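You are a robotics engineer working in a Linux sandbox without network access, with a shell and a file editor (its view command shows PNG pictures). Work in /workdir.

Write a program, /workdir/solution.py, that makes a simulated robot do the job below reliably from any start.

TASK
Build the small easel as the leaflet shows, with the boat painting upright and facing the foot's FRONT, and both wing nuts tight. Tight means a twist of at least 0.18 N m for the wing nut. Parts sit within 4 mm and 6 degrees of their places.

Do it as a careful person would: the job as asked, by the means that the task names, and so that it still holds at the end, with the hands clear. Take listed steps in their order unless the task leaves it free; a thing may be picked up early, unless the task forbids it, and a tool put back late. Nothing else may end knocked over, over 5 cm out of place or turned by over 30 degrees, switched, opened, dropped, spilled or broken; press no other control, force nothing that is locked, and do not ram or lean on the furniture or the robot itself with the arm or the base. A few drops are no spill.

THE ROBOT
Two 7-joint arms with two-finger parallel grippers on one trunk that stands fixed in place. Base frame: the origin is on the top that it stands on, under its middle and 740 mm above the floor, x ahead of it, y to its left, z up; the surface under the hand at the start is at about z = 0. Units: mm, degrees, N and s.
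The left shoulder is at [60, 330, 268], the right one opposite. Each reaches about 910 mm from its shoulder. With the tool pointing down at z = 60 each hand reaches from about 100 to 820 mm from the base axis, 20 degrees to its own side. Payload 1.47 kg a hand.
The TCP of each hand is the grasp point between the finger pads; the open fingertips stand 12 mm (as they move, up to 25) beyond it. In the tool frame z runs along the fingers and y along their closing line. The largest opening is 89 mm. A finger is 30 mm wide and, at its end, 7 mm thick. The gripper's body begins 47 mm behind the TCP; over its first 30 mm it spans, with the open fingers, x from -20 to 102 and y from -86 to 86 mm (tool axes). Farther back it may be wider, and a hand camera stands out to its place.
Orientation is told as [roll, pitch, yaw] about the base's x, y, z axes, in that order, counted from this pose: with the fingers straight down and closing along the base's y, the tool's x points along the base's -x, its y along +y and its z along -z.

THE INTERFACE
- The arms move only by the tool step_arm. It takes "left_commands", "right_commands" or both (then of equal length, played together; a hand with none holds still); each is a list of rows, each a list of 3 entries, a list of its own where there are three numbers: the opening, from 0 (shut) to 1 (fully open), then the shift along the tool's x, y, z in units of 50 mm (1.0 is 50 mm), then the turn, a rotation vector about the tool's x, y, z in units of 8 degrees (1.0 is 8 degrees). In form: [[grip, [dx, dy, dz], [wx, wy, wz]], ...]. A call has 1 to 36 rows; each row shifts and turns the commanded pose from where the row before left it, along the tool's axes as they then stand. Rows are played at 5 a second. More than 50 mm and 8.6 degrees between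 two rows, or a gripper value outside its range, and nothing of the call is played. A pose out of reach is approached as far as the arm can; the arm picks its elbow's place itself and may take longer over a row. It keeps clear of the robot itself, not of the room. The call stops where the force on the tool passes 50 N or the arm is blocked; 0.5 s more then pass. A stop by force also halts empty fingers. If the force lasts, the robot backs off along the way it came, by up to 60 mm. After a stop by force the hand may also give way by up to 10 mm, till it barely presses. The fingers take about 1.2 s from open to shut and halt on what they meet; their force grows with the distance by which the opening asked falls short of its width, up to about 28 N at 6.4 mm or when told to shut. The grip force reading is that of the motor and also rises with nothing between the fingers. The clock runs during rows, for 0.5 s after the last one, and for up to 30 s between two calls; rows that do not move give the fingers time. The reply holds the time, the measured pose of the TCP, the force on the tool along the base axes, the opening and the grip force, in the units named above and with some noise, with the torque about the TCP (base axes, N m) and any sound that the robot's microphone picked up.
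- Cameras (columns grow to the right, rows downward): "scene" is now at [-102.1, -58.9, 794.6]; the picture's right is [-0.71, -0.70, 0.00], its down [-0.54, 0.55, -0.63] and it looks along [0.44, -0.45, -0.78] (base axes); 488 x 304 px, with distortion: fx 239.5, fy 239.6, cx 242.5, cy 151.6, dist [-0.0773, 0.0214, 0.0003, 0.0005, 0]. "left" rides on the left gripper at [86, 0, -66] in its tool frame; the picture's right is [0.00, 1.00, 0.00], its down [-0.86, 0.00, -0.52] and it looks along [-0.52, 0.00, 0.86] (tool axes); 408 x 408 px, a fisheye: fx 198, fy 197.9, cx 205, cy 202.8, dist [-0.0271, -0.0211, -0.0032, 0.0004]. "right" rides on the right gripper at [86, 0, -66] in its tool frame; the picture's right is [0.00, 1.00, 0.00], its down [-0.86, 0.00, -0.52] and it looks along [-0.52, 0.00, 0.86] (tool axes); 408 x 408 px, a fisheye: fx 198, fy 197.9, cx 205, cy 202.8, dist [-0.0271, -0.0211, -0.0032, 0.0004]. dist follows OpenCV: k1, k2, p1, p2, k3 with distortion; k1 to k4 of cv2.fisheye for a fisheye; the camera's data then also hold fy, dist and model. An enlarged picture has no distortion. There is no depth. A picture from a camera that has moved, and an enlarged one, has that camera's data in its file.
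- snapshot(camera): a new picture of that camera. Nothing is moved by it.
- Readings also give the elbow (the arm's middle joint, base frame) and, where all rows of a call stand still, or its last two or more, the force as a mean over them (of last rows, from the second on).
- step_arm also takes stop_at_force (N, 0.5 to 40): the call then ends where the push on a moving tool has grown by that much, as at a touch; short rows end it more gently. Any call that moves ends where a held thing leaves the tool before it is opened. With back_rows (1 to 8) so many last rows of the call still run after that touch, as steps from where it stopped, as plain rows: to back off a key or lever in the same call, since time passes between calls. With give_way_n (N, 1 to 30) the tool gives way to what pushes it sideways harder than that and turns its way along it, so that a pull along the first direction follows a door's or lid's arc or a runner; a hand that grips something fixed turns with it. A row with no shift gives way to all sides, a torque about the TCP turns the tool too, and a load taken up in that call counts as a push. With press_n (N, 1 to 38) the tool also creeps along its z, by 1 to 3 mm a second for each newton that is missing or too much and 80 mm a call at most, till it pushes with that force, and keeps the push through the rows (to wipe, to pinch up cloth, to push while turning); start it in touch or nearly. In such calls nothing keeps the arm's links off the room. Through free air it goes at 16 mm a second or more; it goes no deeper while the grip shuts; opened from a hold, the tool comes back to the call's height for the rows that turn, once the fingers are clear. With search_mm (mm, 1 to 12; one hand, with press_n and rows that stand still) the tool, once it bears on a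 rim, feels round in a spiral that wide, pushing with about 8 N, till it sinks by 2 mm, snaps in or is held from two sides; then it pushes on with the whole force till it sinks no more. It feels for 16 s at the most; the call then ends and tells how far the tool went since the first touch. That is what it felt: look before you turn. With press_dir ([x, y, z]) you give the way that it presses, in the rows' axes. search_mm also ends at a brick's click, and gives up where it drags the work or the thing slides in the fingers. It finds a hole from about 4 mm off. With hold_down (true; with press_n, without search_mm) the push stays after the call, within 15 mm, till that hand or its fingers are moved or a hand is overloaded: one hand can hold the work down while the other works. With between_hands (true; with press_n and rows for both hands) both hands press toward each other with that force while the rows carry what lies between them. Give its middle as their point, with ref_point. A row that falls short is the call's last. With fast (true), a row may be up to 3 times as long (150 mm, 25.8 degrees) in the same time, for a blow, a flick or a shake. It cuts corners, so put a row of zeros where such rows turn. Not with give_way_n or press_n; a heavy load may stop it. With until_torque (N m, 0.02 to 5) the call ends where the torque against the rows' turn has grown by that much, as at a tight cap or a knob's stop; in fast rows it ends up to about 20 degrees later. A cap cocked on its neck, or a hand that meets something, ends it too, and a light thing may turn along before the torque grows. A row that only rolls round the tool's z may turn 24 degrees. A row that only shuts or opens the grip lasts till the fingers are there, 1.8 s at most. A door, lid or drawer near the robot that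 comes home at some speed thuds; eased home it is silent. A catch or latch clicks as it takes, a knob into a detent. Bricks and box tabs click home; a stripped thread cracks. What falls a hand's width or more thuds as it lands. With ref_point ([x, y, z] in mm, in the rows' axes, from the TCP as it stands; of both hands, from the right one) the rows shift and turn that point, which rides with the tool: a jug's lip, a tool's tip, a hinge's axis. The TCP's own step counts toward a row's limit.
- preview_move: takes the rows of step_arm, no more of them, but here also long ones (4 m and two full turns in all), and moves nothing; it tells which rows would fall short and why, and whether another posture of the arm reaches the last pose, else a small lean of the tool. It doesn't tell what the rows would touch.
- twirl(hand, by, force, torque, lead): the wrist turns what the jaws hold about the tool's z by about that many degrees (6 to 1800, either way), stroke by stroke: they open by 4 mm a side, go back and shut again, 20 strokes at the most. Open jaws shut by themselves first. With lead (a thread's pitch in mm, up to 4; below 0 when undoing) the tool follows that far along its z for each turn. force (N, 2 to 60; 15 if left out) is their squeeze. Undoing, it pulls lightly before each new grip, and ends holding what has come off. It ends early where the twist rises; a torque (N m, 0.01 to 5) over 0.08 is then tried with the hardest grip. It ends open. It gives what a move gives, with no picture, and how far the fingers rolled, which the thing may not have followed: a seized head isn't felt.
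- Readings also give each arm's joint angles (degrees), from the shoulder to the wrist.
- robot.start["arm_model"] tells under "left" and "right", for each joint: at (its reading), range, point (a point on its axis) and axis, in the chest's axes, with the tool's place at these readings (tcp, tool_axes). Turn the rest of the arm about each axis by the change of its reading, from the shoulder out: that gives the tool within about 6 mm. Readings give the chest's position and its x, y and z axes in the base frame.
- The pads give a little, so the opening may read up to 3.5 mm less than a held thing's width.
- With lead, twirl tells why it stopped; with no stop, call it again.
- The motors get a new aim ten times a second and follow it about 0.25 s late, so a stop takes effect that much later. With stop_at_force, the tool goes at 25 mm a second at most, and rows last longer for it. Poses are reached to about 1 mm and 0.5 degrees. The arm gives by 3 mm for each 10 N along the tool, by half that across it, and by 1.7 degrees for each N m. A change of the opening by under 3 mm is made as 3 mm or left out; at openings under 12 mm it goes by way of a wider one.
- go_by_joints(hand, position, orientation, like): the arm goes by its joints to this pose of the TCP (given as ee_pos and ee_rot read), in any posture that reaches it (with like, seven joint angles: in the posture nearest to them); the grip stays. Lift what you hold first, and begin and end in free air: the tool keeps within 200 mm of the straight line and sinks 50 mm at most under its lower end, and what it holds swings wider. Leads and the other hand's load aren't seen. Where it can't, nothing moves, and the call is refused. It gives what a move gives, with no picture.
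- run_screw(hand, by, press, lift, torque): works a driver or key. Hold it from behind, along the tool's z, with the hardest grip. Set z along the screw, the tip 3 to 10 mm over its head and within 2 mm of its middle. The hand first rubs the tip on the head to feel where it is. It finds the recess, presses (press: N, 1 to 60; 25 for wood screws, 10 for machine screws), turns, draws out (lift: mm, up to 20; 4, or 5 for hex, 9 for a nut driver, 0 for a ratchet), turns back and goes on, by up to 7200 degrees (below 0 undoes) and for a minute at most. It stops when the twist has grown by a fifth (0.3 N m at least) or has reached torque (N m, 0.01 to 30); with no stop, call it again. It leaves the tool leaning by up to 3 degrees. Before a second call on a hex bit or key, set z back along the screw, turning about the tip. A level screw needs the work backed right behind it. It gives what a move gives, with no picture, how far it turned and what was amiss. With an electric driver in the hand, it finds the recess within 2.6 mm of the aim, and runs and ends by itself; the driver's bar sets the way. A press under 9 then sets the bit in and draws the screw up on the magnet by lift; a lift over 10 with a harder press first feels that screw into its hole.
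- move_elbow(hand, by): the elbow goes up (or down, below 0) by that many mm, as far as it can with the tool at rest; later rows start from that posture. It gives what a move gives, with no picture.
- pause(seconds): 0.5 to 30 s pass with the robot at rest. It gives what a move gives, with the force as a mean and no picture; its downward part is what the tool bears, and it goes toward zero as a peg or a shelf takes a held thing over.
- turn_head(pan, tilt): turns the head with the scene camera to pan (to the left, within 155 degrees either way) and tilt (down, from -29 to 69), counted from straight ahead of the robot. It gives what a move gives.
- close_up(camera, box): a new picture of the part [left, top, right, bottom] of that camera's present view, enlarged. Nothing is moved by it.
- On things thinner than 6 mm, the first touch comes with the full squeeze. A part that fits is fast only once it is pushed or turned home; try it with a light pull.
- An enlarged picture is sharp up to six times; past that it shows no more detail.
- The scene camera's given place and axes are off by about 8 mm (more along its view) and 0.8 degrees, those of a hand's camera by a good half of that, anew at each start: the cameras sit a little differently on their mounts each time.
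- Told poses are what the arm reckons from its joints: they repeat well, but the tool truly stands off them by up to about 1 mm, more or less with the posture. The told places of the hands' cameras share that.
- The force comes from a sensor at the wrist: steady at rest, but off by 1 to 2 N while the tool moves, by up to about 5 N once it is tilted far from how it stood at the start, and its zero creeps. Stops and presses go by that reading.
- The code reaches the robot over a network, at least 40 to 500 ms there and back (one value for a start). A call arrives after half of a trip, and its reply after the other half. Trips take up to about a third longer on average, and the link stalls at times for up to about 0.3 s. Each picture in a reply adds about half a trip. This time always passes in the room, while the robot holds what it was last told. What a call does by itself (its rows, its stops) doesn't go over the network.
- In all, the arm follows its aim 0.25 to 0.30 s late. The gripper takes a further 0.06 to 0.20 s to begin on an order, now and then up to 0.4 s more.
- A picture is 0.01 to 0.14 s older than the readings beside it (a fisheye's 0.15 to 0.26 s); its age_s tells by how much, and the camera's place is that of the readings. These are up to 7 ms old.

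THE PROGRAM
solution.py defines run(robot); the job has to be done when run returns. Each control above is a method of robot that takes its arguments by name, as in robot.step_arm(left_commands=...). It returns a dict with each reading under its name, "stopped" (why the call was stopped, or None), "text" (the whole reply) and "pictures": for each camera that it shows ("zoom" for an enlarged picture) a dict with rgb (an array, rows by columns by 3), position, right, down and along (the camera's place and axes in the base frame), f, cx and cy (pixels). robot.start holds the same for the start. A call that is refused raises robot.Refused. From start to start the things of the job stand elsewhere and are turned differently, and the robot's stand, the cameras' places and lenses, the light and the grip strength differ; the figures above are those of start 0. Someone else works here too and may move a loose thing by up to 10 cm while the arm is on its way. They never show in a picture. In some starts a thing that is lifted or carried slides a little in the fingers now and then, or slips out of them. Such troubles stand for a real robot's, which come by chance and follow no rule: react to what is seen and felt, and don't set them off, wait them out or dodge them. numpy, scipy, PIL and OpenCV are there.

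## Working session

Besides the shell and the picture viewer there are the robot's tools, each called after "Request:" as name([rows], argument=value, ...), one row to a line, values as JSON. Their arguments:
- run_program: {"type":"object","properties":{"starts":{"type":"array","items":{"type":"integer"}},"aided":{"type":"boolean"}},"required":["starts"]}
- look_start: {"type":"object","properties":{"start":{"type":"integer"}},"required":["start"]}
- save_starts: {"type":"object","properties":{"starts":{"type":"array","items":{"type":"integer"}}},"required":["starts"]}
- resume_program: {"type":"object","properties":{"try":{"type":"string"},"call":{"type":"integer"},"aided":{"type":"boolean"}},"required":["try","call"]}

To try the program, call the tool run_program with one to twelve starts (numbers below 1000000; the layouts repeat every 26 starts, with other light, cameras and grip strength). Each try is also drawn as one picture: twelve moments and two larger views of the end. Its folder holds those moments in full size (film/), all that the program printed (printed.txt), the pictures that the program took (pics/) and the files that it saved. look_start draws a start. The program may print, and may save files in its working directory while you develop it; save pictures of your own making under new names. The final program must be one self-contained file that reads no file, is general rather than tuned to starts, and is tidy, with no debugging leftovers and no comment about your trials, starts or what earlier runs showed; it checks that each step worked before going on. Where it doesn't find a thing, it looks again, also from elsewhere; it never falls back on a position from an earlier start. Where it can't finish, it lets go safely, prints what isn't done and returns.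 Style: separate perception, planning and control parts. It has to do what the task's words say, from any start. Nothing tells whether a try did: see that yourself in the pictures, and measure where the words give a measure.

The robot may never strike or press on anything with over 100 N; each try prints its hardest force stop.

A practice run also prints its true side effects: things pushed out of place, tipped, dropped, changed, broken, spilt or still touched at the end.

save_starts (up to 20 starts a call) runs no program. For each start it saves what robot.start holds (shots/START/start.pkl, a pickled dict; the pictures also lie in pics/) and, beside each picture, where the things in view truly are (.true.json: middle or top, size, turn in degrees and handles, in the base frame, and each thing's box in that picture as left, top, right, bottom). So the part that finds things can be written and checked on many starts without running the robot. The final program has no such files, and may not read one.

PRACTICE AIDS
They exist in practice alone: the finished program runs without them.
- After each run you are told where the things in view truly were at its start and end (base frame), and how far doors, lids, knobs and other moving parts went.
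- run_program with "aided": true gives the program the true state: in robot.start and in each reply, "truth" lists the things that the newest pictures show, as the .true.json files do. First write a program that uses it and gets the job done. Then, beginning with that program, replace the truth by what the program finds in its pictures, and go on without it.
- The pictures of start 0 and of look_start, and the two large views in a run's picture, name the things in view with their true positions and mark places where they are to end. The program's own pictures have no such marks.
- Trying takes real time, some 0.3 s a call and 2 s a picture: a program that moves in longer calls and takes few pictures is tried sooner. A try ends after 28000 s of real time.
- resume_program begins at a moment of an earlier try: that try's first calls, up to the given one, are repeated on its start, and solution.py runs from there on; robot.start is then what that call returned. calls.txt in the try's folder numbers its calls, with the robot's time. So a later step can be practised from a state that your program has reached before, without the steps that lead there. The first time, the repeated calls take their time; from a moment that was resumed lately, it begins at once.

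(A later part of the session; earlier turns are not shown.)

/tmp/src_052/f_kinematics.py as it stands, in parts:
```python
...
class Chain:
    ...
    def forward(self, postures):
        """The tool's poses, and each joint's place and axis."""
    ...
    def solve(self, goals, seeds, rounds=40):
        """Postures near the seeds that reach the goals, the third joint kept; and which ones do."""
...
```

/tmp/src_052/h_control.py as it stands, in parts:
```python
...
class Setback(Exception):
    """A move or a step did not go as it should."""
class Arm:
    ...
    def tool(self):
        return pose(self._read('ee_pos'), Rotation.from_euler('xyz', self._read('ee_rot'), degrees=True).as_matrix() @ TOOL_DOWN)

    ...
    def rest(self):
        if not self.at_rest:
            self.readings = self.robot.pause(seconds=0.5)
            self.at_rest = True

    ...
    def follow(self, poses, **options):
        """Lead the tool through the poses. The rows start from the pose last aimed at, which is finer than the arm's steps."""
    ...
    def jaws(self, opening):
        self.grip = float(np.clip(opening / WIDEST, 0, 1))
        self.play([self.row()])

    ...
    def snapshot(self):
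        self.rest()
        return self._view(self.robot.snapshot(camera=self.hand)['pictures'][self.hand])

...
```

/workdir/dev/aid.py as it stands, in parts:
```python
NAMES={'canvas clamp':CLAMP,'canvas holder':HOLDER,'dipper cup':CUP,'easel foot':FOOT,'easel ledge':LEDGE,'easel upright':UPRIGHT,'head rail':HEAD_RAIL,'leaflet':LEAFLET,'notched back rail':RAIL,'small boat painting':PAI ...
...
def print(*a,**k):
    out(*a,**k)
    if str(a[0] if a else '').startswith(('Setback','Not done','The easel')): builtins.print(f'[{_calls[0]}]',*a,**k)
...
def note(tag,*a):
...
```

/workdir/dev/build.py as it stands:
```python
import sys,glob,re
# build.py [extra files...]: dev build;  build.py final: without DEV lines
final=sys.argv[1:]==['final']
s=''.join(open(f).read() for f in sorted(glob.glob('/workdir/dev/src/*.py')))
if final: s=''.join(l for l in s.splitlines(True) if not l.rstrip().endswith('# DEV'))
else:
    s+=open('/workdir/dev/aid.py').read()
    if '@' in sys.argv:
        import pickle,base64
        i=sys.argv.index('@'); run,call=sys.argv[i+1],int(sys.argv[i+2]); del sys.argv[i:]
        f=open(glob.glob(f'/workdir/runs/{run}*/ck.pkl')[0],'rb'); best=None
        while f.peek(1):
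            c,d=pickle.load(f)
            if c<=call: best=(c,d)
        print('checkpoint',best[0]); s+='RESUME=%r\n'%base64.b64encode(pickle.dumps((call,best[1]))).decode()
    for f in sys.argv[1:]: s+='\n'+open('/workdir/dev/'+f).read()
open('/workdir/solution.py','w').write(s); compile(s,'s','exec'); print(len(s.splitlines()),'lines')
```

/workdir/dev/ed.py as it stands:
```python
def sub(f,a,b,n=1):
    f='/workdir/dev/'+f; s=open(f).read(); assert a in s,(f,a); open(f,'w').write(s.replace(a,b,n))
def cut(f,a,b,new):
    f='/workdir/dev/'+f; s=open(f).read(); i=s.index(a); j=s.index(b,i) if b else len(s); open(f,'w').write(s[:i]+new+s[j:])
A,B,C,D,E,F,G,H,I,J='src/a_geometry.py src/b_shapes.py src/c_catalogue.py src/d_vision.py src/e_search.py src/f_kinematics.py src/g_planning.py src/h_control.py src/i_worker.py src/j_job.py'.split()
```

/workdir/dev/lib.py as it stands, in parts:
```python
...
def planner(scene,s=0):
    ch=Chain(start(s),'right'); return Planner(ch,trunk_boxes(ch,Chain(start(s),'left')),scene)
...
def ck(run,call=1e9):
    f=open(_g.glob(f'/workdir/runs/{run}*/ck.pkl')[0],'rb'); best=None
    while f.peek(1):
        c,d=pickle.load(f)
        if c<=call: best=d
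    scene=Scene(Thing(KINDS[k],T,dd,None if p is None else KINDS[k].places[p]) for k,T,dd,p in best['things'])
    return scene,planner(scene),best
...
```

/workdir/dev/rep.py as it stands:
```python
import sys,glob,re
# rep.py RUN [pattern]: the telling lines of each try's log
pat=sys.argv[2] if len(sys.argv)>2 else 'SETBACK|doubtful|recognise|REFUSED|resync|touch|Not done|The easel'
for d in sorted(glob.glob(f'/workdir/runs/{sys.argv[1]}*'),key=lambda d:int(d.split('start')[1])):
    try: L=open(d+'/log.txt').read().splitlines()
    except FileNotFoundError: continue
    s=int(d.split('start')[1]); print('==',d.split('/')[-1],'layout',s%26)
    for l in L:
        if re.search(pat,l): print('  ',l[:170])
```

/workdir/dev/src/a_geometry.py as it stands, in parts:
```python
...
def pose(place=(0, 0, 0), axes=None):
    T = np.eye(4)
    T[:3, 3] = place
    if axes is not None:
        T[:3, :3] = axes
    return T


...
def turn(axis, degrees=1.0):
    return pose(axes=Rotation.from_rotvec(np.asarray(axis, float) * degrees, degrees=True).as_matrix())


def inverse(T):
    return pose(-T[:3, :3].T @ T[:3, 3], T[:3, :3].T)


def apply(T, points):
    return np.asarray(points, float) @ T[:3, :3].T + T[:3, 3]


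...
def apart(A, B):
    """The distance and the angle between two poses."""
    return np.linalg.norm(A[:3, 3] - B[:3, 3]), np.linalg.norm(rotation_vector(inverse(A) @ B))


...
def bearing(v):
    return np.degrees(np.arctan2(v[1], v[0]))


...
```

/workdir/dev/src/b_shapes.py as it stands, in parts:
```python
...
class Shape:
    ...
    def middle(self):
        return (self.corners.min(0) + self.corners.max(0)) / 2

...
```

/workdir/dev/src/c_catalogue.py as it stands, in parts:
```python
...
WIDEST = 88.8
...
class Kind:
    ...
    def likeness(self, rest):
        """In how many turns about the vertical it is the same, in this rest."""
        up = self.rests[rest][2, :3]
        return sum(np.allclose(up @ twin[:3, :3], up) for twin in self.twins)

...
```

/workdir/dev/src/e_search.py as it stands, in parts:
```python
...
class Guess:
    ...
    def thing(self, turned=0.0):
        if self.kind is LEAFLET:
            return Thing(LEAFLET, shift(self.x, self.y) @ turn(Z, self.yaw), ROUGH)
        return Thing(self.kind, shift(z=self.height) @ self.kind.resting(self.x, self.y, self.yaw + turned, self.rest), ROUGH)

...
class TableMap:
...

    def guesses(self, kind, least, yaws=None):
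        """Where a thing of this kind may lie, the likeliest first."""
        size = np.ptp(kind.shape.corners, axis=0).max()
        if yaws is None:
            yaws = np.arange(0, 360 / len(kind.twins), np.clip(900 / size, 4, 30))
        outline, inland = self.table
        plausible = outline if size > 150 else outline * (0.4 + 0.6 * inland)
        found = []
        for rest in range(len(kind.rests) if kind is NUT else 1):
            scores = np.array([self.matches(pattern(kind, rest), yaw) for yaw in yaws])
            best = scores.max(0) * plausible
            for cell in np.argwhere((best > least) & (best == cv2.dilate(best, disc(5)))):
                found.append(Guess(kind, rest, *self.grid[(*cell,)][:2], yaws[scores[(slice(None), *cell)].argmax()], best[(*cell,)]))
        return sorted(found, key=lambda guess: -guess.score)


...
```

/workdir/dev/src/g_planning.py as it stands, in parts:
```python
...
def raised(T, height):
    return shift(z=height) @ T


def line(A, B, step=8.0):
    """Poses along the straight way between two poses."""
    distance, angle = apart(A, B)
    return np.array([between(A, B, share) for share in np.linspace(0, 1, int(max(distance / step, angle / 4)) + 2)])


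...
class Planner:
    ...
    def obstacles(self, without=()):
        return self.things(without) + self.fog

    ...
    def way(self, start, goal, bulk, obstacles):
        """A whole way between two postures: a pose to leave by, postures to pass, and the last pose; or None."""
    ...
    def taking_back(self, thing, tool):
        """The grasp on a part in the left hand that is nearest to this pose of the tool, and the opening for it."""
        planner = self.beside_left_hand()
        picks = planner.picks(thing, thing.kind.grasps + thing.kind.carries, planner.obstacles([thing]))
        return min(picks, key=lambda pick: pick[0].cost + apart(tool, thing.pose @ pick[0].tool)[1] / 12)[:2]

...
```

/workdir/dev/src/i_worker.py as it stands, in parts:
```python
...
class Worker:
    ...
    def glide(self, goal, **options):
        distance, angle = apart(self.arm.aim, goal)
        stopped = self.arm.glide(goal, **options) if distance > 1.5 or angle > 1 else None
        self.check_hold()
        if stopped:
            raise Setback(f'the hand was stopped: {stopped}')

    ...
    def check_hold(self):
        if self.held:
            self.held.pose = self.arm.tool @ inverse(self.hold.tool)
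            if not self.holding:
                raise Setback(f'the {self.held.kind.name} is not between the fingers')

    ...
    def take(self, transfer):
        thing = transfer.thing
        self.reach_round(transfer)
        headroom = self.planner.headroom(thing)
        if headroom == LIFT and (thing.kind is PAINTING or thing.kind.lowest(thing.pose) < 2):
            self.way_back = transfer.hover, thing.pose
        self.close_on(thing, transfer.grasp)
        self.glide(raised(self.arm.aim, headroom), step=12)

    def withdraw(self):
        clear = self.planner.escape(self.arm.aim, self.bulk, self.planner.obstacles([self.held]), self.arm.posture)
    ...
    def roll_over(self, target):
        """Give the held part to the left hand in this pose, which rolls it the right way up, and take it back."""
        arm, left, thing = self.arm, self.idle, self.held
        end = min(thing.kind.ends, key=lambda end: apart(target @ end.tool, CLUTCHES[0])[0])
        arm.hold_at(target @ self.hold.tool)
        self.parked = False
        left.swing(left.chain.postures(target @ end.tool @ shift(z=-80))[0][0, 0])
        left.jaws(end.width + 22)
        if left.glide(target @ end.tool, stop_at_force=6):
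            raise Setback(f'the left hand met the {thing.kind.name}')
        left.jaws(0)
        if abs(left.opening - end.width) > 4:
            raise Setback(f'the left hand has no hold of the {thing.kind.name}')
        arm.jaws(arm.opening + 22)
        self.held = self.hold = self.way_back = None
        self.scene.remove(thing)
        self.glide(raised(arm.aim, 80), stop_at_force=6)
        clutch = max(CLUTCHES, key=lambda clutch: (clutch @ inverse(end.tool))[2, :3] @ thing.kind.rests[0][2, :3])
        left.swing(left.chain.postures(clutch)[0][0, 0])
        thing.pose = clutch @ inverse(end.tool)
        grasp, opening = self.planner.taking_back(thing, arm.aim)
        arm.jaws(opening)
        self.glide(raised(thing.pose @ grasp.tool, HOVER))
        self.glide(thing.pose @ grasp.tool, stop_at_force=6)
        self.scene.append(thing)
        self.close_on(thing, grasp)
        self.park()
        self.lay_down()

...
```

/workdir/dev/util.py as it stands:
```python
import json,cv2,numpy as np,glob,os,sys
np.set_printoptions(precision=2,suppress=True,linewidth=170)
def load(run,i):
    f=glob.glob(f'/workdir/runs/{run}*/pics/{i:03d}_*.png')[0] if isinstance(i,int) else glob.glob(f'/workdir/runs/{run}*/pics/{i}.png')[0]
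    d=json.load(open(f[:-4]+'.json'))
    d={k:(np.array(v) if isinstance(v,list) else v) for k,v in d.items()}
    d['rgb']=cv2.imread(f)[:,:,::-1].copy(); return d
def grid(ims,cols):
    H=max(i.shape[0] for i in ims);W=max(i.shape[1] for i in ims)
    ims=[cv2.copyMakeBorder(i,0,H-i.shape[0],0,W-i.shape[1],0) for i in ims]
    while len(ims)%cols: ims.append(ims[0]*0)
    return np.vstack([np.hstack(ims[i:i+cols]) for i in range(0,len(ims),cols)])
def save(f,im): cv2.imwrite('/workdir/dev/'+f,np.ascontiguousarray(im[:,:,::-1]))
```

```bash
cd /workdir/dev; cat > /tmp/e2.py <<'E'
import sys; sys.path.insert(0,'/workdir/dev')
from ed import *
sub(I,"        self.scene.remove(thing)\n        self.glide(raised(arm.aim, 80)","        self.glide(raised(arm.aim, 80)")
sub(I,"        self.scene.append(thing)\n        self.close_on","        self.close_on")
sub(I,"""        grasp, opening = self.planner.taking_back(thing, arm.aim)
        arm.jaws(opening)
""","""        grasp = self.planner.taking_back(thing, arm.aim)
        if grasp is None:
            raise Setback(f'the {thing.kind.name} cannot be taken back from the left hand')
        arm.jaws(grasp.width + 22)
""")
sub(G,'''nearest to this pose of the tool, and the opening for it."""''','''nearest to this pose of the tool, or None."""''')
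sub(G,"        return min(picks, key=lambda pick: pick[0].cost + apart(tool, thing.pose @ pick[0].tool)[1] / 12)[:2]",
"        grasps = [pick[0] for pick in picks]\n        return min(grasps, key=lambda grasp: grasp.cost + apart(tool, thing.pose @ grasp.tool)[1] / 12, default=None)")
sub(I,"        self.glide(raised(self.arm.aim, headroom), step=12)\n","        self.glide(raised(self.arm.aim, headroom), step=12)\n        drop_test(self, transfer)  # DEV\n")
open('/workdir/dev/aid.py','a').write('''
DROP=[]; _rng=[None]
def drop_test(b,tr):
    """emulate a slip: DROP holds (kind name, farthest way, tilt)"""
    hit=[d for d in DROP if d[0]==tr.thing.kind.name]
    if not hit: return
    DROP.remove(hit[0]); _,far,tilt=hit[0]; arm=b.arm
    if _rng[0] is None: _rng[0]=np.random.default_rng(int(arm.lens.rgb.sum()))
    r=_rng[0]
    dep,postures,arr=b.planner.way(arm.posture,tr.entry,b.bulk,b.planner.obstacles([b.held]))
    q=[arm.chain.solve(dep,arm.posture)[0][0],*postures]
    tools=np.vstack([line(arm.aim,dep,3)]+[arm.chain.forward(np.linspace(a,c,60))[0] for a,c in zip(q,q[1:])])
    s=np.r_[0,np.cumsum([max(apart(a,c)[0],2.5*apart(a,c)[1]) for a,c in zip(tools,tools[1:])])]
    at=r.uniform(far/4,far); pick=lambda a,c:[tools[min(np.searchsorted(s,x),len(s)-1)] for x in np.arange(a,c,14)]
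    arm.follow(pick(0,at))
    lean=turn(X,r.choice([-1,1])*tilt)
    if tilt: arm.glide(raised(arm.aim,20)@lean)
    note('DROP',tr.thing.kind.name,apply(arm.tool@inverse(b.hold.tool),tr.thing.kind.shape.middle).round())
    arm.grip=min(1,(arm.opening+14)/WIDEST)
    arm.follow([raised(T,20*bool(tilt))@lean for T in pick(at,at+55)]); arm.rest(); arm.jaws(0)
    r=arm.robot.snapshot(camera='right')
    print('   truth',[(t['centre'],t['yaw'],t['tilt']) for t in r.get('truth',[]) if NAMES.get(t['name']) is tr.thing.kind])
    b.check_hold()
''')
E
python /tmp/e2.py; cat > x3.py <<'E'
ATTEMPTS=10
DROP+=[('back rail',150,25),('upright',150,0),('canvas clamp',150,35),('head rail',150,0),('dipper cup',150,30),('dipper cup',150,0)]
E
python build.py x3.py
```

```text
2701 lines
```

Request:
run_program(starts=[0,1], aided=true)

```text
start 0: the program ran to its end; ended at 2811 s after 2019 calls; force stops 3, the hardest at 50 N; side effects: ez rack tipped; teacher painting was pushed out of place; show easel leaflet is still touched; picture: runs/055_start0/film.png
truly, at the start (base frame, mm): easel foot middle [441.0, -492.0, 22.0], turned 25.0 degrees; notched back rail middle [219.0, -142.0, 13.0], turned -179.0 degrees; easel upright middle [452.0, -644.0, 7.0], turned 94.0 degrees; dipper cup middle [225.0, -65.0, 16.0], turned 47.0 degrees; easel upright middle [368.0, -701.0, 7.0], turned 92.0 degrees; dipper cup middle [219.0, -243.0, 16.0], turned 154.0 degrees; easel ledge middle [424.0, -778.0, 11.0], turned -3.0 degrees; small boat painting middle [331.0, -249.0, 68.0], turned 95.0 degrees; canvas clamp middle [512.0, -327.0, 11.0], turned -177.0 degrees; head rail middle [493.0, -247.0, 6.0], turned 176.0 degrees; wing nut middle [590.0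, -140.0, 9.0], turned 97.0 degrees; wing nut middle [497.0, -73.0, 11.0], turned 175.0 degrees; canvas holder middle [331.0, -249.0, 15.0], turned 95.0 degrees; leaflet middle [78.0, -636.0, 133.0], turned 84.0 degrees
truly, at the end (base frame, mm): easel foot middle [441.0, -492.0, 22.0], turned 25.0 degrees; notched back rail middle [220.0, -158.0, 8.0], turned 180.0 degrees; easel upright middle [452.0, -644.0, 7.0], turned 94.0 degrees; dipper cup middle [225.0, -65.0, 16.0], turned 47.0 degrees; easel upright middle [368.0, -701.0, 7.0], turned 92.0 degrees; dipper cup middle [215.0, -241.0, 17.0], turned 153.0 degrees; easel ledge middle [424.0, -778.0, 11.0], turned -3.0 degrees; small boat painting middle [295.0, -161.0, 26.0], turned 76.0 degrees; canvas clamp middle [512.0, -327.0, 11.0], turned -177.0 degrees; head rail middle [498.0, -245.0, 6.0], turned 174.0 degrees; wing nut middle [590.0, -140.0, 9.0], turned 97.0 degrees; wing nut middle [497.0, -73.0, 11.0], turned 175.0 degrees; canvas holder middle [374.0, -229.0, 28.0], turned 111.0 degrees
[180] Setback: the arm was stopped on its way: stopped (right hand): the force on the tool passed its limit at 50 N (the readings are from after the stop); the commanded pose is now the measured one.
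[436] Setback: row 1 steps farther than a row can; nothing moved.
[537] Setback: the arm was stopped on its way: stopped (right hand): the force on the tool passed its limit at 50 N (the readings are from after the stop); the commanded pose is now the measured one.
[623] Setback: the arm was stopped on its way: stopped (right hand): the force on the tool passed its limit at 50 N (the readings are from after the stop); the commanded pose is now the measured one.
[857] Setback: the fingers met something over the back rail.
[1213] Setback: not in sight: holder, back rail, upright, painting.
[1334] Setback: the arm was stopped on its way: stopped (right hand): the arm was blocked (hand on something outside); the commanded pose is now the measured one.
[1669] Setback: not in sight: holder, back rail, upright, painting.
[2004] Setback: not in sight: holder, back rail, upright, painting.
[2018] Setback: the arm was stopped on its way: stopped (right hand): the arm was blocked (upper arm on something outside); the commanded pose is now the measured one.
[2019] Not done: the back rail is not fitted; the upright is not fitted; the upright is not fitted; the ledge is not fitted; the painting is not fitted; the canvas clamp is not fitted; the head rail is not fitted; the wing nut is not fitted; the wing nut is not fitted; the dipper cup is not fitted; the dipper cup is not fitted.

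start 1: the program ran to its end; ended at 4224 s after 2912 calls; force stops 1, the hardest at 50 N; side effects: ez back on the floor; picture: runs/055_start1/film.png
truly, at the start (base frame, mm): easel foot middle [516.0, -183.0, 22.0], turned -104.0 degrees; notched back rail middle [436.0, 148.0, 13.0], turned -39.0 degrees; easel upright middle [612.0, -310.0, 7.0], turned 134.0 degrees; dipper cup middle [122.0, -108.0, 16.0], turned -108.0 degrees; easel upright middle [671.0, -333.0, 7.0], turned 138.0 degrees; dipper cup middle [146.0, 152.0, 16.0], turned 93.0 degrees; easel ledge middle [749.0, -395.0, 11.0], turned -150.0 degrees; small boat painting middle [264.0, -117.0, 68.0], turned 99.0 degrees; canvas clamp middle [446.0, -22.0, 11.0], turned -137.0 degrees; head rail middle [340.0, 43.0, 6.0], turned -122.0 degrees; wing nut middle [263.0, 156.0, 11.0], turned -145.0 degrees; wing nut middle [259.0, 84.0, 9.0], turned -137.0 degrees; leaflet middle [395.0, -489.0, 133.0], turned 136.0 degrees; canvas holder middle [264.0, -117.0, 15.0], turned 99.0 degrees
truly, at the end (base frame, mm): easel foot middle [516.0, -183.0, 22.0], turned -104.0 degrees; notched back rail middle [729.0, 318.0, -732.0], turned 55.0 degrees; easel upright middle [612.0, -310.0, 7.0], turned 134.0 degrees; dipper cup middle [122.0, -108.0, 16.0], turned -108.0 degrees; easel upright middle [671.0, -333.0, 7.0], turned 138.0 degrees; dipper cup middle [146.0, 152.0, 16.0], turned 93.0 degrees; easel ledge middle [749.0, -395.0, 11.0], turned -150.0 degrees; small boat painting middle [264.0, -117.0, 68.0], turned 99.0 degrees; canvas clamp middle [446.0, -23.0, 11.0], turned -136.0 degrees; head rail middle [340.0, 43.0, 6.0], turned -122.0 degrees; wing nut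 middle [263.0, 156.0, 11.0], turned -145.0 degrees; wing nut middle [259.0, 84.0, 9.0], turned -137.0 degrees; canvas holder middle [264.0, -117.0, 15.0], turned 99.0 degrees
[183] Setback: the back rail is not where it was.
[389] Setback: the back rail is not between the fingers.
[670] Setback: the arm was stopped on its way: stopped (right hand): the arm was blocked (hand on something outside); the commanded pose is now the measured one.
[1008] Setback: no loose back rail is in sight.
[1347] Setback: no loose back rail is in sight.
[1613] Setback: the arm was stopped on its way: stopped (right hand): the force on the tool passed its limit at 50 N (the readings are from after the stop); the commanded pose is now the measured one.
[1958] Setback: no loose back rail is in sight.
[2297] Setback: no loose back rail is in sight.
[2563] Setback: the arm was stopped on its way: stopped (right hand): the arm was blocked; the commanded pose is now the measured one.
[2912] Setback: no loose back rail is in sight.
[2912] Not done: the back rail is not fitted; the upright is not fitted; the upright is not fitted; the ledge is not fitted; the painting is not fitted; the canvas clamp is not fitted; the head rail is not fitted; the wing nut is not fitted; the wing nut is not fitted; the dipper cup is not fitted; the dipper cup is not fitted.
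```

```bash
cd /workdir/dev; python rep.py 055 'SETBACK|doubtful|DROP|truth \[|fallen|REFUSED|touch|Not done|The easel|move|^       ' | cut -c1-150
```

```text
== 055_start0 layout 0
   [180] SETBACK the arm was stopped on its way: stopped (right hand): the force on the tool passed its limit at 50 N (the readings are from after the
   doubtful holder 0.54
   doubtful wing nut 0.5
   [227] fallen upright 0.77 3 None
   [243] fallen upright 0.61 3 None
   [260] fallen holder 0.39 3 None
          holder [0. 0. 1.] sup 0.62 merit 0.380 low 0.5 [ 332. -247.   15.] [-0.  0.  1.]
   [276] fallen holder 0.27 3 (array([ 332., -247.,   15.]), array([-0.,  0.,  1.]))
   [293] fallen painting 1.0 3 None
   [320] fallen upright 0.77 3 None
   [337] fallen painting 1.0 3 None
   [377] fallen upright 0.79 3 None
   [394] fallen painting 1.0 3 None
   [435] DROP back rail [ 263. -158.   76.]
   Setback: row 1 steps farther than a row can; nothing moved.
   [436] SETBACK row 1 steps farther than a row can; nothing moved stopped in row 5 (right hand): the arm was blocked (upper arm on something outside)
   doubtful holder 0.28
          back rail [0. 1. 0.] sup 0.90 merit 0.576 low 0.3 [ 218. -162.    8.] [0. 1. 0.]
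   [476] fallen back rail 0.7 2 (array([ 218., -162.,    8.]), array([0., 1., 0.]))
   [494] fallen upright 0.55 3 None
   [510] fallen holder 0.39 3 None
   [526] fallen holder 0.37 3 None
   [537] SETBACK the arm was stopped on its way: stopped (right hand): the force on the tool passed its limit at 50 N (the readings are from after the
   doubtful wing nut 0.58
   [577] fallen upright 0.72 3 None
   [593] fallen holder 0.4 3 None
   [609] fallen holder 0.29 3 None
   [623] SETBACK the arm was stopped on its way: stopped (right hand): the force on the tool passed its limit at 50 N (the readings are from after the
   [662] fallen upright 0.69 3 None
   [676] fallen upright 0.35 2 None
   [691] fallen holder 0.4 3 None
   [707] fallen holder 0.3 3 (array([ 352., -244.,   15.]), array([-0., -0.,  1.]))
   [723] fallen painting 1.0 3 None
   [750] fallen upright 0.78 3 None
   [767] fallen painting 1.0 3 None
   [805] fallen upright 0.81 3 None
   [821] fallen painting 1.0 3 None
   [844] move back rail False 2.98 [ 47. -36.   0. 175.   0.  41.  46.]
   [857] touch 21.38 [-0.3  1.1  3.4]
   [857] SETBACK the fingers met something over the back rail stopped in row 2 (right hand): the force on the tool changed by as much as was asked; th
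   doubtful head rail 0.93
   doubtful wing nut 0.04
   doubtful back rail 0.38
   doubtful holder 0.25
   [912] fallen upright 0.7 3 None
   [927] fallen back rail 0.43 3 None
   [938] fallen back rail 0.42 2 None
   [953] fallen holder 0.58 3 None
   [968] fallen holder 0.44 3 None
   [980] fallen holder 0.32 2 None
          wing nut [0. 0. 1.] sup 0.98 merit 0.599 low 0.3 [496. -73.  11.] [0. 0. 1.]
          wing nut [0. 0. 1.] sup 0.98 merit 0.596 low 0.3 [496. -73.  11.] [ 0. -0.  1.]
          wing nut [0. 0. 1.] sup 0.98 merit 0.593 low 0.3 [496. -73.  11.] [-0.  0.  1.]
   [995] fallen wing nut 0.76 3 (array([496., -73.,  11.]), array([0., 0., 1.]))
   [1028] fallen upright 0.73 3 None
   [1041] fallen back rail 0.42 2 None
   [1056] fallen back rail 0.42 3 None
   [1072] fallen holder 0.58 3 None
   [1088] fallen holder 0.42 3 None
   [1101] fallen holder 0.33 2 None
   [1140] fallen upright 0.76 3 None
   [1153] fallen back rail 0.43 2 None
   [1168] fallen back rail 0.4 3 None
   [1184] fallen holder 0.59 3 None
   [1200] fallen holder 0.4 3 None
   [1213] fallen holder 0.33 2 None
   [1213] SETBACK not in sight: holder, back rail, upright, painting None [167.4 -42.7 172.9] 88.8
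   [1248] fallen upright 0.73 3 None
   [1261] fallen back rail 0.44 2 None
   [1276] fallen back rail 0.4 3 None
   [1290] fallen holder 0.62 3 None
   [1306] fallen holder 0.41 3 None
   [1319] fallen holder 0.34 2 None
   [1334] SETBACK the arm was stopped on its way: stopped (right hand): the arm was blocked (hand on something outside); the commanded pose is now the
   [1373] fallen upright 0.69 3 None
   [1386] fallen back rail 0.43 2 None
   [1401] fallen back rail 0.4 3 None
   [1415] fallen upright 0.37 2 None
   [1431] fallen holder 0.62 3 None
   [1447] fallen holder 0.41 3 None
   [1459] fallen holder 0.34 2 None
   [1484] fallen upright 0.75 3 None
   [1497] fallen back rail 0.43 2 None
   [1512] fallen back rail 0.41 3 None
   [1528] fallen holder 0.58 3 None
   [1544] fallen holder 0.39 3 None
   [1556] fallen holder 0.33 2 None
   [1596] fallen upright 0.77 3 None
   [1609] fallen back rail 0.43 2 None
   [1624] fallen back rail 0.39 3 None
   [1640] fallen holder 0.6 3 None
   [1656] fallen holder 0.39 3 None
   [1669] fallen holder 0.32 2 None
   [1669] SETBACK not in sight: holder, back rail, upright, painting None [166.5 -43.  172.2] 88.8
   [1704] fallen upright 0.75 3 None
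   [1719] fallen back rail 0.43 3 None
   [1731] fallen back rail 0.43 2 None
   [1746] fallen holder 0.58 3 None
   [1761] fallen holder 0.45 3 None
   [1774] fallen holder 0.33 2 None
   [1804] fallen upright 0.75 3 None
   [1817] fallen back rail 0.43 2 None
   [1832] fallen back rail 0.41 3 None
   [1848] fallen holder 0.57 3 None
   [1864] fallen holder 0.42 3 None
   [1877] fallen holder 0.34 2 None
   [1892] fallen holder 0.15 2 None
   [1930] fallen upright 0.78 3 None
   [1943] fallen back rail 0.43 2 None
   [1959] fallen back rail 0.39 3 None
   [1975] fallen holder 0.58 3 None
   [1991] fallen holder 0.4 3 None
   [2004] fallen holder 0.34 2 None
   [2004] SETBACK not in sight: holder, back rail, upright, painting None [163.4 -42.8 172.7] 88.8
   [2018] SETBACK the arm was stopped on its way: stopped (right hand): the arm was blocked (upper arm on something outside); the commanded pose is no
   Not done: the back rail is not fitted; the upright is not fitted; the upright is not fitted; the ledge is not fitted; the painting is not fitted; t
== 055_start1 layout 1
   [183] SETBACK the back rail is not where it was None [ 606.5 -313.8   84.1] 48.4
   doubtful back rail 0.7
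   doubtful wing nut 0.4
          upright [-1.  0.  0.] sup 0.68 merit 0.364 low -7.3 [ 671. -334.    7.] [-1.  0. -0.]
   [220] fallen back rail 0.83 3 None
   [236] fallen back rail 0.82 3 None
          back rail [0. 0. 1.] sup 0.85 merit 0.564 low 0.3 [436. 147.  13.] [ 0. -0.  1.]
   [252] fallen back rail 0.74 3 (array([436., 147.,  13.]), array([ 0., -0.,  1.]))
   [273] fallen upright 0.79 3 None
   [289] fallen upright 0.62 3 None
   [297] fallen upright 0.41 1 None
   [331] fallen upright 0.8 3 None
   [347] fallen upright 0.64 3 None
   [385] DROP back rail [507.  59.  83.]
      truth [([729.0, 318.0, -732.0], 55.0, 90)]
   [389] SETBACK the back rail is not between the fingers None [523.6  14.1  98.2] 0.0
   doubtful wing nut 0.47
   [424] fallen back rail 0.81 3 None
   [440] fallen upright 0.81 3 None
   [448] fallen upright 0.37 1 None
   [464] fallen wing nut 0.67 3 None
   [476] fallen wing nut 0.66 2 None
   [492] fallen wing nut 0.66 3 None
   [508] fallen wing nut 0.65 3 None
   [535] fallen back rail 0.83 3 None
   [551] fallen back rail 0.83 3 None
   [567] fallen wing nut 0.67 3 None
   [580] fallen wing nut 0.67 2 None
   [595] fallen wing nut 0.67 3 None
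   [612] fallen wing nut 0.66 3 None
   [646] fallen back rail 0.85 3 None
   [662] fallen back rail 0.83 3 None
   [670] SETBACK the arm was stopped on its way: stopped (right hand): the arm was blocked (hand on something outside); the commanded pose is now the 
   [698] fallen upright 0.83 3 None
   [714] fallen upright 0.83 3 None
   [729] fallen wing nut 0.69 3 None
   [744] fallen wing nut 0.67 3 None
   [761] fallen wing nut 0.67 3 None
   [773] fallen wing nut 0.66 2 None
   [801] fallen back rail 0.85 3 None
   [817] fallen back rail 0.84 3 None
   [833] fallen wing nut 0.68 3 None
   [845] fallen wing nut 0.67 2 None
   [860] fallen wing nut 0.66 3 None
   [877] fallen wing nut 0.66 3 None
   [912] fallen back rail 0.86 3 None
   [928] fallen back rail 0.84 3 None
   [944] fallen wing nut 0.68 3 None
   [956] fallen wing nut 0.68 2 None
   [971] fallen wing nut 0.67 3 None
   [987] fallen wing nut 0.66 3 None
   [1008] SETBACK no loose back rail is in sight None [479.7   1.8 231.4] 88.7
   [1037] fallen upright 0.84 3 None
   [1053] fallen upright 0.82 3 None
   [1068] fallen wing nut 0.67 3 None
   [1085] fallen wing nut 0.67 3 None
   [1102] fallen wing nut 0.66 3 None
   [1114] fallen wing nut 0.66 2 None
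   [1137] fallen back rail 0.85 3 None
   [1153] fallen back rail 0.84 3 None
   [1170] fallen wing nut 0.68 3 None
   [1182] fallen wing nut 0.68 2 None
   [1197] fallen wing nut 0.67 3 None
   [1214] fallen wing nut 0.67 3 None
   [1250] fallen back rail 0.86 3 None
   [1266] fallen back rail 0.84 3 None
   [1282] fallen wing nut 0.69 3 None
   [1294] fallen wing nut 0.68 2 None
   [1309] fallen wing nut 0.68 3 None
   [1326] fallen wing nut 0.67 3 None
   [1347] SETBACK no loose back rail is in sight None [479.7   1.8 231.8] 88.7
   [1375] fallen upright 0.82 3 None
   [1391] fallen upright 0.82 3 None
   [1406] fallen wing nut 0.7 3 None
   [1421] fallen wing nut 0.68 3 None
   [1438] fallen wing nut 0.67 3 None
   [1450] fallen wing nut 0.66 2 None
   [1477] fallen back rail 0.84 3 None
   [1493] fallen back rail 0.83 3 None
   [1509] fallen wing nut 0.68 3 None
   [1524] fallen wing nut 0.67 3 None
   [1537] fallen wing nut 0.67 2 None
   [1553] fallen wing nut 0.66 3 None
   [1589] fallen back rail 0.85 3 None
   [1605] fallen back rail 0.84 3 None
   [1613] SETBACK the arm was stopped on its way: stopped (right hand): the force on the tool passed its limit at 50 N (the readings are from after th
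   [1642] fallen upright 0.84 3 None
   [1658] fallen upright 0.83 3 None
   [1673] fallen wing nut 0.7 3 None
   [1689] fallen wing nut 0.67 3 None
   [1703] fallen wing nut 0.67 3 None
   [1715] fallen wing nut 0.66 2 None
   [1743] fallen back rail 0.85 3 None
   [1759] fallen back rail 0.84 3 None
   [1767] fallen back rail 0.41 1 None
   [1783] fallen wing nut 0.67 3 None
   [1795] fallen wing nut 0.67 2 None
   [1810] fallen wing nut 0.66 3 None
   [1827] fallen wing nut 0.66 3 None
   [1862] fallen back rail 0.85 3 None
   [1878] fallen back rail 0.83 3 None
   [1890] fallen wing nut 0.68 2 None
   [1906] fallen wing nut 0.68 3 None
   [1920] fallen wing nut 0.67 3 None
   [1937] fallen wing nut 0.66 3 None
   [1958] SETBACK no loose back rail is in sight None [479.9   1.6 231.3] 88.7
   [1988] fallen upright 0.83 3 None
   [2004] fallen upright 0.82 3 None
   [2019] fallen wing nut 0.67 3 None
   [2036] fallen wing nut 0.67 3 None
   [2053] fallen wing nut 0.67 3 None
   [2065] fallen wing nut 0.66 2 None
   [2089] fallen back rail 0.85 3 None
   [2105] fallen back rail 0.84 3 None
   [2121] fallen wing nut 0.68 3 None
   [2133] fallen wing nut 0.68 2 None
   [2148] fallen wing nut 0.67 3 None
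   [2165] fallen wing nut 0.67 3 None
   [2200] fallen back rail 0.86 3 None
   [2216] fallen back rail 0.84 3 None
   [2232] fallen wing nut 0.68 3 None
   [2244] fallen wing nut 0.68 2 None
   [2259] fallen wing nut 0.68 3 None
   [2276] fallen wing nut 0.67 3 None
   [2297] SETBACK no loose back rail is in sight None [480.    1.7 232.1] 88.7
   [2327] fallen upright 0.82 3 None
   [2343] fallen upright 0.82 3 None
   [2358] fallen wing nut 0.69 3 None
   [2373] fallen wing nut 0.69 3 None
   [2385] fallen wing nut 0.67 2 None
   [2402] fallen wing nut 0.67 3 None
   [2430] fallen back rail 0.84 3 None
   [2446] fallen back rail 0.83 3 None
   [2462] fallen wing nut 0.67 3 None
   [2477] fallen wing nut 0.67 3 None
   [2492] fallen wing nut 0.67 3 None
   [2504] fallen wing nut 0.67 2 None
   [2539] fallen back rail 0.85 3 None
   [2555] fallen back rail 0.84 3 None
   [2563] SETBACK the arm was stopped on its way: stopped (right hand): the arm was blocked; the commanded pose is now the measured one stopped (right
   [2591] fallen upright 0.83 3 None
   [2607] fallen upright 0.83 3 None
   [2622] fallen wing nut 0.69 3 None
   [2638] fallen wing nut 0.67 3 None
   [2655] fallen wing nut 0.67 3 None
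   [2667] fallen wing nut 0.67 2 None
   [2694] fallen back rail 0.85 3 None
   [2710] fallen back rail 0.84 3 None
   [2719] fallen back rail 0.36 1 None
   [2735] fallen wing nut 0.67 3 None
   [2747] fallen wing nut 0.67 2 None
   [2762] fallen wing nut 0.66 3 None
   [2779] fallen wing nut 0.65 3 None
   [2816] fallen back rail 0.85 3 None
   [2832] fallen back rail 0.84 3 None
   [2844] fallen wing nut 0.68 2 None
   [2860] fallen wing nut 0.68 3 None
   [2874] fallen wing nut 0.67 3 None
   [2891] fallen wing nut 0.66 3 None
   [2912] SETBACK no loose back rail is in sight None [479.9   1.5 231.4] 88.7
   Not done: the back rail is not fitted; the upright is not fitted; the upright is not fitted; the ledge is not fitted; the painting is not fitted; t
```

```bash
cd /workdir/runs/055_start0; head -24 log.txt | cut -c1-170; echo; head -30 ../055_start1/log.txt | cut -c1-170; ls k*pkl | head -3
```

```text
   recognise [('upright', 0, 0.68)] -> none
   recognise [('upright', 0, 0.47), ('upright', 0, 0.46), ('upright', 0, 0.46)] -> none
   recognise [('holder', 0, 0.34)] -> none
   recognise [('painting', 0, 1.0)] -> none
   recognise [('painting', 0, 1.0)] -> none
   recognise [('upright', 0, 0.44)] -> none
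   recognise [('painting', 0, 1.0)] -> none
calib 7 [-0.85  1.17 -4.41 -0.17  0.3   0.16 -0.84  3.07  4.01 -0.04  0.04 -0.16] [0.8 0.3 0.4 0.4 0.4 0.4 0.5] [np.float64(0.98), np.float64(0.98), np.float64(0.98), np.
[177] plan back rail 0.0 1.81 38 [ 50. -32.   0. 172.  -0.  40.  49.] [-17.  -3.   0. 148.   0.  35. -42.]
Setback: the arm was stopped on its way: stopped (right hand): the force on the tool passed its limit at 50 N (the readings are from after the stop); the commanded pose i
[180] SETBACK the arm was stopped on its way: stopped (right hand): the force on the tool passed its limit at 50 N (the readings are from after the stop); the commanded p
doubtful holder 0.54
doubtful wing nut 0.5
[227] fallen upright 0.77 3 None
[243] fallen upright 0.61 3 None
[260] fallen holder 0.39 3 None
       holder [0. 0. 1.] sup 0.62 merit 0.380 low 0.5 [ 332. -247.   15.] [-0.  0.  1.]
[276] fallen holder 0.27 3 (array([ 332., -247.,   15.]), array([-0.,  0.,  1.]))
[293] fallen painting 1.0 3 None
[320] fallen upright 0.77 3 None
[337] fallen painting 1.0 3 None
[377] fallen upright 0.79 3 None
[394] fallen painting 1.0 3 None
[417] plan back rail 0.0 2.43 38 [  50.  -32.    0.  172.   -0.   40. -131.] [-17.  -3.   0. 148.   0.  35. -42.]

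   recognise [('upright', 0, 0.75)] -> none
   recognise [('upright', 0, 0.53)] -> none
   recognise [('holder', 0, 0.3), ('holder', 0, 0.28), ('holder', 0, 0.24)] -> none
   recognise [('wing nut', 0, 0.66), ('wing nut', 1, 0.66), ('wing nut', 2, 0.66)] -> none
   recognise [('upright', 0, 0.57)] -> none
   recognise [('upright', 0, 0.57)] -> none
calib 7 [ 2.95 -1.2  -0.89  0.25  0.39  0.02  7.02 -0.71  0.81  0.    0.02 -0.04] [0.5 0.3 0.4 0.3 0.2 0.6 0.4] [np.float64(0.98), np.float64(0.98), np.float64(0.93), np.
[177] plan back rail 0.0 0.06 38 [  2.  25.   0. 109.   0.  46. -42.] [ 15.  21.   0. 114.   0.  44. -61.]
[183] sight#1 back rail sup 0.45 n 99 [ 1.46  0.    0.04 -0.    0.    0.05]
Setback: the back rail is not where it was.
[183] SETBACK the back rail is not where it was None [ 606.5 -313.8   84.1] 48.4
doubtful back rail 0.7
doubtful wing nut 0.4
       upright [-1.  0.  0.] sup 0.68 merit 0.364 low -7.3 [ 671. -334.    7.] [-1.  0. -0.]
[220] fallen back rail 0.83 3 None
[236] fallen back rail 0.82 3 None
       back rail [0. 0. 1.] sup 0.85 merit 0.564 low 0.3 [436. 147.  13.] [ 0. -0.  1.]
[252] fallen back rail 0.74 3 (array([436., 147.,  13.]), array([ 0., -0.,  1.]))
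[273] fallen upright 0.79 3 None
[289] fallen upright 0.62 3 None
[297] fallen upright 0.41 1 None
[331] fallen upright 0.8 3 None
[347] fallen upright 0.64 3 None
[368] plan back rail 0.0 0.12 38 [52. 35.  0. 92.  0. 53. 90.] [ 15.  21.   0. 114.   0.  44. 119.]
[374] sight#2 back rail sup 1.00 n 203 [ 0.3   0.39 -0.24 -0.02 -0.02 -0.09]
[380] sight#3 back rail sup 0.98 n 100 [-0.09  0.04  0.03  0.02  0.03 -0.02]
[382] closed 16.1 [-0.2  0.1  0.1] [ 0.34  0.35  0.19 -0.1   0.11 -0.11]
[385] DROP back rail [507.  59.  83.]
   truth [([729.0, 318.0, -732.0], 55.0, 90)]
Setback: the back rail is not between the fingers.
k0177_inspect.pkl
k0227_fallen.pkl
k0243_fallen.pkl
```

View /workdir/runs/055_start1/film.png

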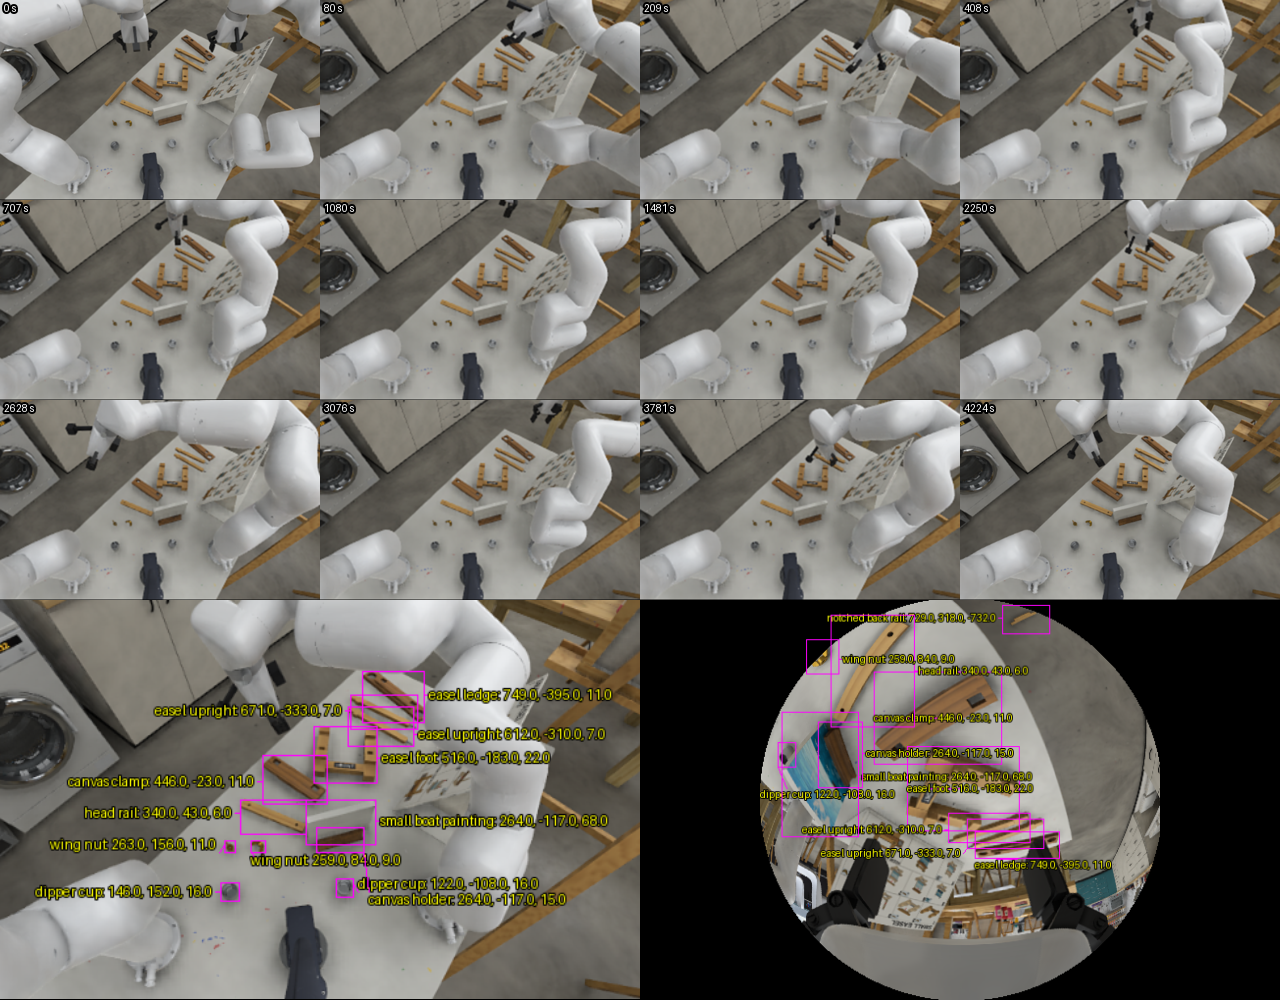

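```bash
cd /workdir/dev; cat ts.py; cat tl.py | head -30; ls /workdir/runs/055_start0/pics | head -40 | tr '\n' ' '
```

```text
# offline survey with stored views
from lib import *
from multiprocessing import Pool
import io,contextlib
class R: pass
class Fake(Scout):
    def __init__(s,d):
        r=R(); r.start=start(d['start']%26); Scout.__init__(s,r); s.d=d; s.arm.jaws=lambda o:None; s.it=iter(d['inner']); s.false=0; s.n=0
    def visit(s,target,distance,slants,**k):
        s.cur=None
        if distance==500: s.cur=[next(s.it)]
        elif distance==450: s.cur=[min(s.d['outer'],key=lambda v:np.linalg.norm(v.camera[:2,3]-target[:2]))]; print('outer')
        elif distance==460:
            s.n+=1
            k,T,vs=min(s.d['close'],key=lambda c:np.linalg.norm(apply(c[1],c[0].shape.middle)[:2]-target[:2]))
            if np.linalg.norm(apply(T,k.shape.middle)[:2]-target[:2])<45: s.cur=vs
            else: print('false look',target.round())
        else: print('visit',distance)
        return s.cur is not None
    def pictures(s,*a,**k): return s.cur
    def calibrate(s): s.arm.mount=s.d['mount']; s.calibrated=True
def job(f):
    d=survey(f); b=Fake(d); t0=time.time(); o=io.StringIO()
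    with contextlib.redirect_stdout(o):
        try: b.survey()
        except Setback as e: print(e)
    out=f"{d['start']:4d} n{b.n} missing {[k.name for k in b.scene.missing()]} "
    for t in b.scene:
        k=t.kind; M=pose(k.shape.middle)
        e=min((apart(t.pose@M,u.pose@tw@M) for u in d['things'] if u.kind is k for tw in k.twins),key=sum)
        if e[0]>2.5 or e[1]>(11 if k is CUP else 2): out+=' %s %.1f/%.1f'%(k.name[:5],*e)
    return out+' %ds '%(time.time()-t0)+o.getvalue().replace('\n',';')
cv2.setNumThreads(1)
with Pool(2) as p:
    for o in p.imap(job,surveys()): print(o,flush=True)
from lib import *
import json
def views_of(run,idx):
    out=[]
    for i in idx:
        p=load(run,i); cam=pose(p['position'],np.c_[p['right'],p['down'],p['along']]); T=cam@inverse(CAMERA)
        out.append(View(p,None,[(hand_shape(89),T)]))
    return out
if __name__=='__main__':
    vs=views_of('046_start156',[12,15,20,24])
    pl=planner(Scene())
    t=TableMap(vs,Scout.AREA,[(Shape.of(pl.trunk[:3]),np.eye(4))])
    g=t.guesses(LEAFLET,0.1)
    for q in g[:6]: print(round(q.x),round(q.y),q.yaw,round(float(q.score),2))
    for s in range(26):
        L=[x for x in truth(s) if x['name']=='leaflet'][0]; print(s,np.round(L['centre']),round(L['yaw']),end=' | ')
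    T=shift(78,-636)@turn(Z,84); pt=pattern(LEAFLET,0)
    ims=[]
    for v in vs[:2]:
        im=cv2.resize(v.rgb,None,fx=2,fy=2); px=v.project(apply(T,pt.points))
        for p,w in zip(px,pt.weights): cv2.circle(im,tuple((2*p).astype(int)),1,(255,0,0) if w>0 else (0,0,255),-1)
        ims.append(im)
    save('o.png',np.hstack(ims))
000_left.json 000_left.png 000_right.json 000_right.png 000_scene.json 000_scene.png 013_right.json 013_right.png 016_right.json 016_right.png 021_right.json 021_right.png 025_right.json 025_right.png 033_right.json 033_right.png 034_zoom.json 034_zoom.png 040_right.json 040_right.png 042_zoom.json 042_zoom.png 046_right.json 046_right.png 048_zoom.json 048_zoom.png 051_right.json 051_right.png 052_zoom.json 052_zoom.png 056_right.json 056_right.png 057_zoom.json 057_zoom.png 061_right.json 061_right.png 062_zoom.json 062_zoom.png 065_right.json 065_right.png 
```

```bash
cd /workdir/dev; python - <<'E'
from ed import *
sub(E,"""        if yaws is None:
            yaws = np.arange(0, 360 / len(kind.twins), np.clip(900 / size, 4, 30))
""","")
sub(E,"def guesses(self, kind, least, yaws=None):","def guesses(self, kind, least, turns=None):")
sub(E,"""            scores = np.array([self.matches""","""            yaws = np.arange(0, 360 / kind.likeness(rest), np.clip(900 / size, 4, 30)) if turns is None else turns
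            scores = np.array([self.matches""")
E
sed -i 's/s.arm.jaws=lambda o:None;/s.arm.jaws=lambda o:None; s.arm.glide=lambda *a,**k:None;/' ts.py; time python ts.py 2>&1 | cut -c1-220
cat > t.py <<'E'
from lib import *
import glob
from tl import views_of
fs=sorted(glob.glob('/workdir/runs/055_start0/pics/*_zoom.png'))[:20]
ims=[cv2.resize(cv2.imread(f),(240,240)) for f in fs]
for im,f in zip(ims,fs): cv2.putText(im,f[-12:-9],(4,16),0,.5,(0,0,255))
cv2.imwrite('m.png',np.vstack([np.hstack(ims[i:i+5]) for i in range(0,20,5)]))
sc,pl,d=ck('055_start0',177)
for t in sc: print(t.kind.name,t.middle.round(),round(bearing(t.pose[:3,0])))
E
python t.py
```

```text
   0 n14 missing []  leafl 3.2/1.0 33s 
  27 n14 missing []  leafl 4.1/1.0 wing  2.0/20.5 33s 
  54 n14 missing []  37s 
  81 n14 missing []  leafl 5.8/0.0 36s 
 108 n14 missing []  leafl 4.5/1.0 34s 
  31 n14 missing []  leafl 7.3/1.0 33s 
  58 n14 missing []  leafl 4.2/0.0 34s 
  85 n14 missing []  leafl 2.8/0.0 34s 
   8 n14 missing []  leafl 5.1/0.0 uprig 3.0/0.4 33s 
 113 n14 missing []  34s 
  36 n14 missing []  leafl 4.5/0.0 33s 
  63 n20 missing []  leafl 5.0/0.0 35s    recognise [('upright', 0, 0.64)] -> none;false look [ 636. -970.    0.];   recognise [('upright', 0, 0.39)] -> none;false look [ 831. -466.    0.];   recognise [('holder', 0, 0.4
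  90 n14 missing []  leafl 4.5/0.0 34s 
 117 n14 missing []  leafl 3.6/0.0 ledge 2.8/0.4 31s 
leaflet [  81. -637.  107.] 84
back rail [ 218. -143.   13.] -179
canvas clamp [ 511. -328.   11.] -177
head rail [ 492. -248.    6.] -4
foot [ 440. -492.   22.] 25
ledge [ 423. -779.   10.] -3
upright [ 451. -645.    7.] 94
holder [ 423. -720.   14.] -179
wing nut [ 352. -290.    9.] 96
wing nut [ 588. -141.    8.] 97
dipper cup [ 218. -244.   16.] -175
dipper cup [224. -66.  16.] 2
real	4m1.804s
user	7m55.895s
sys	0m3.533s
```

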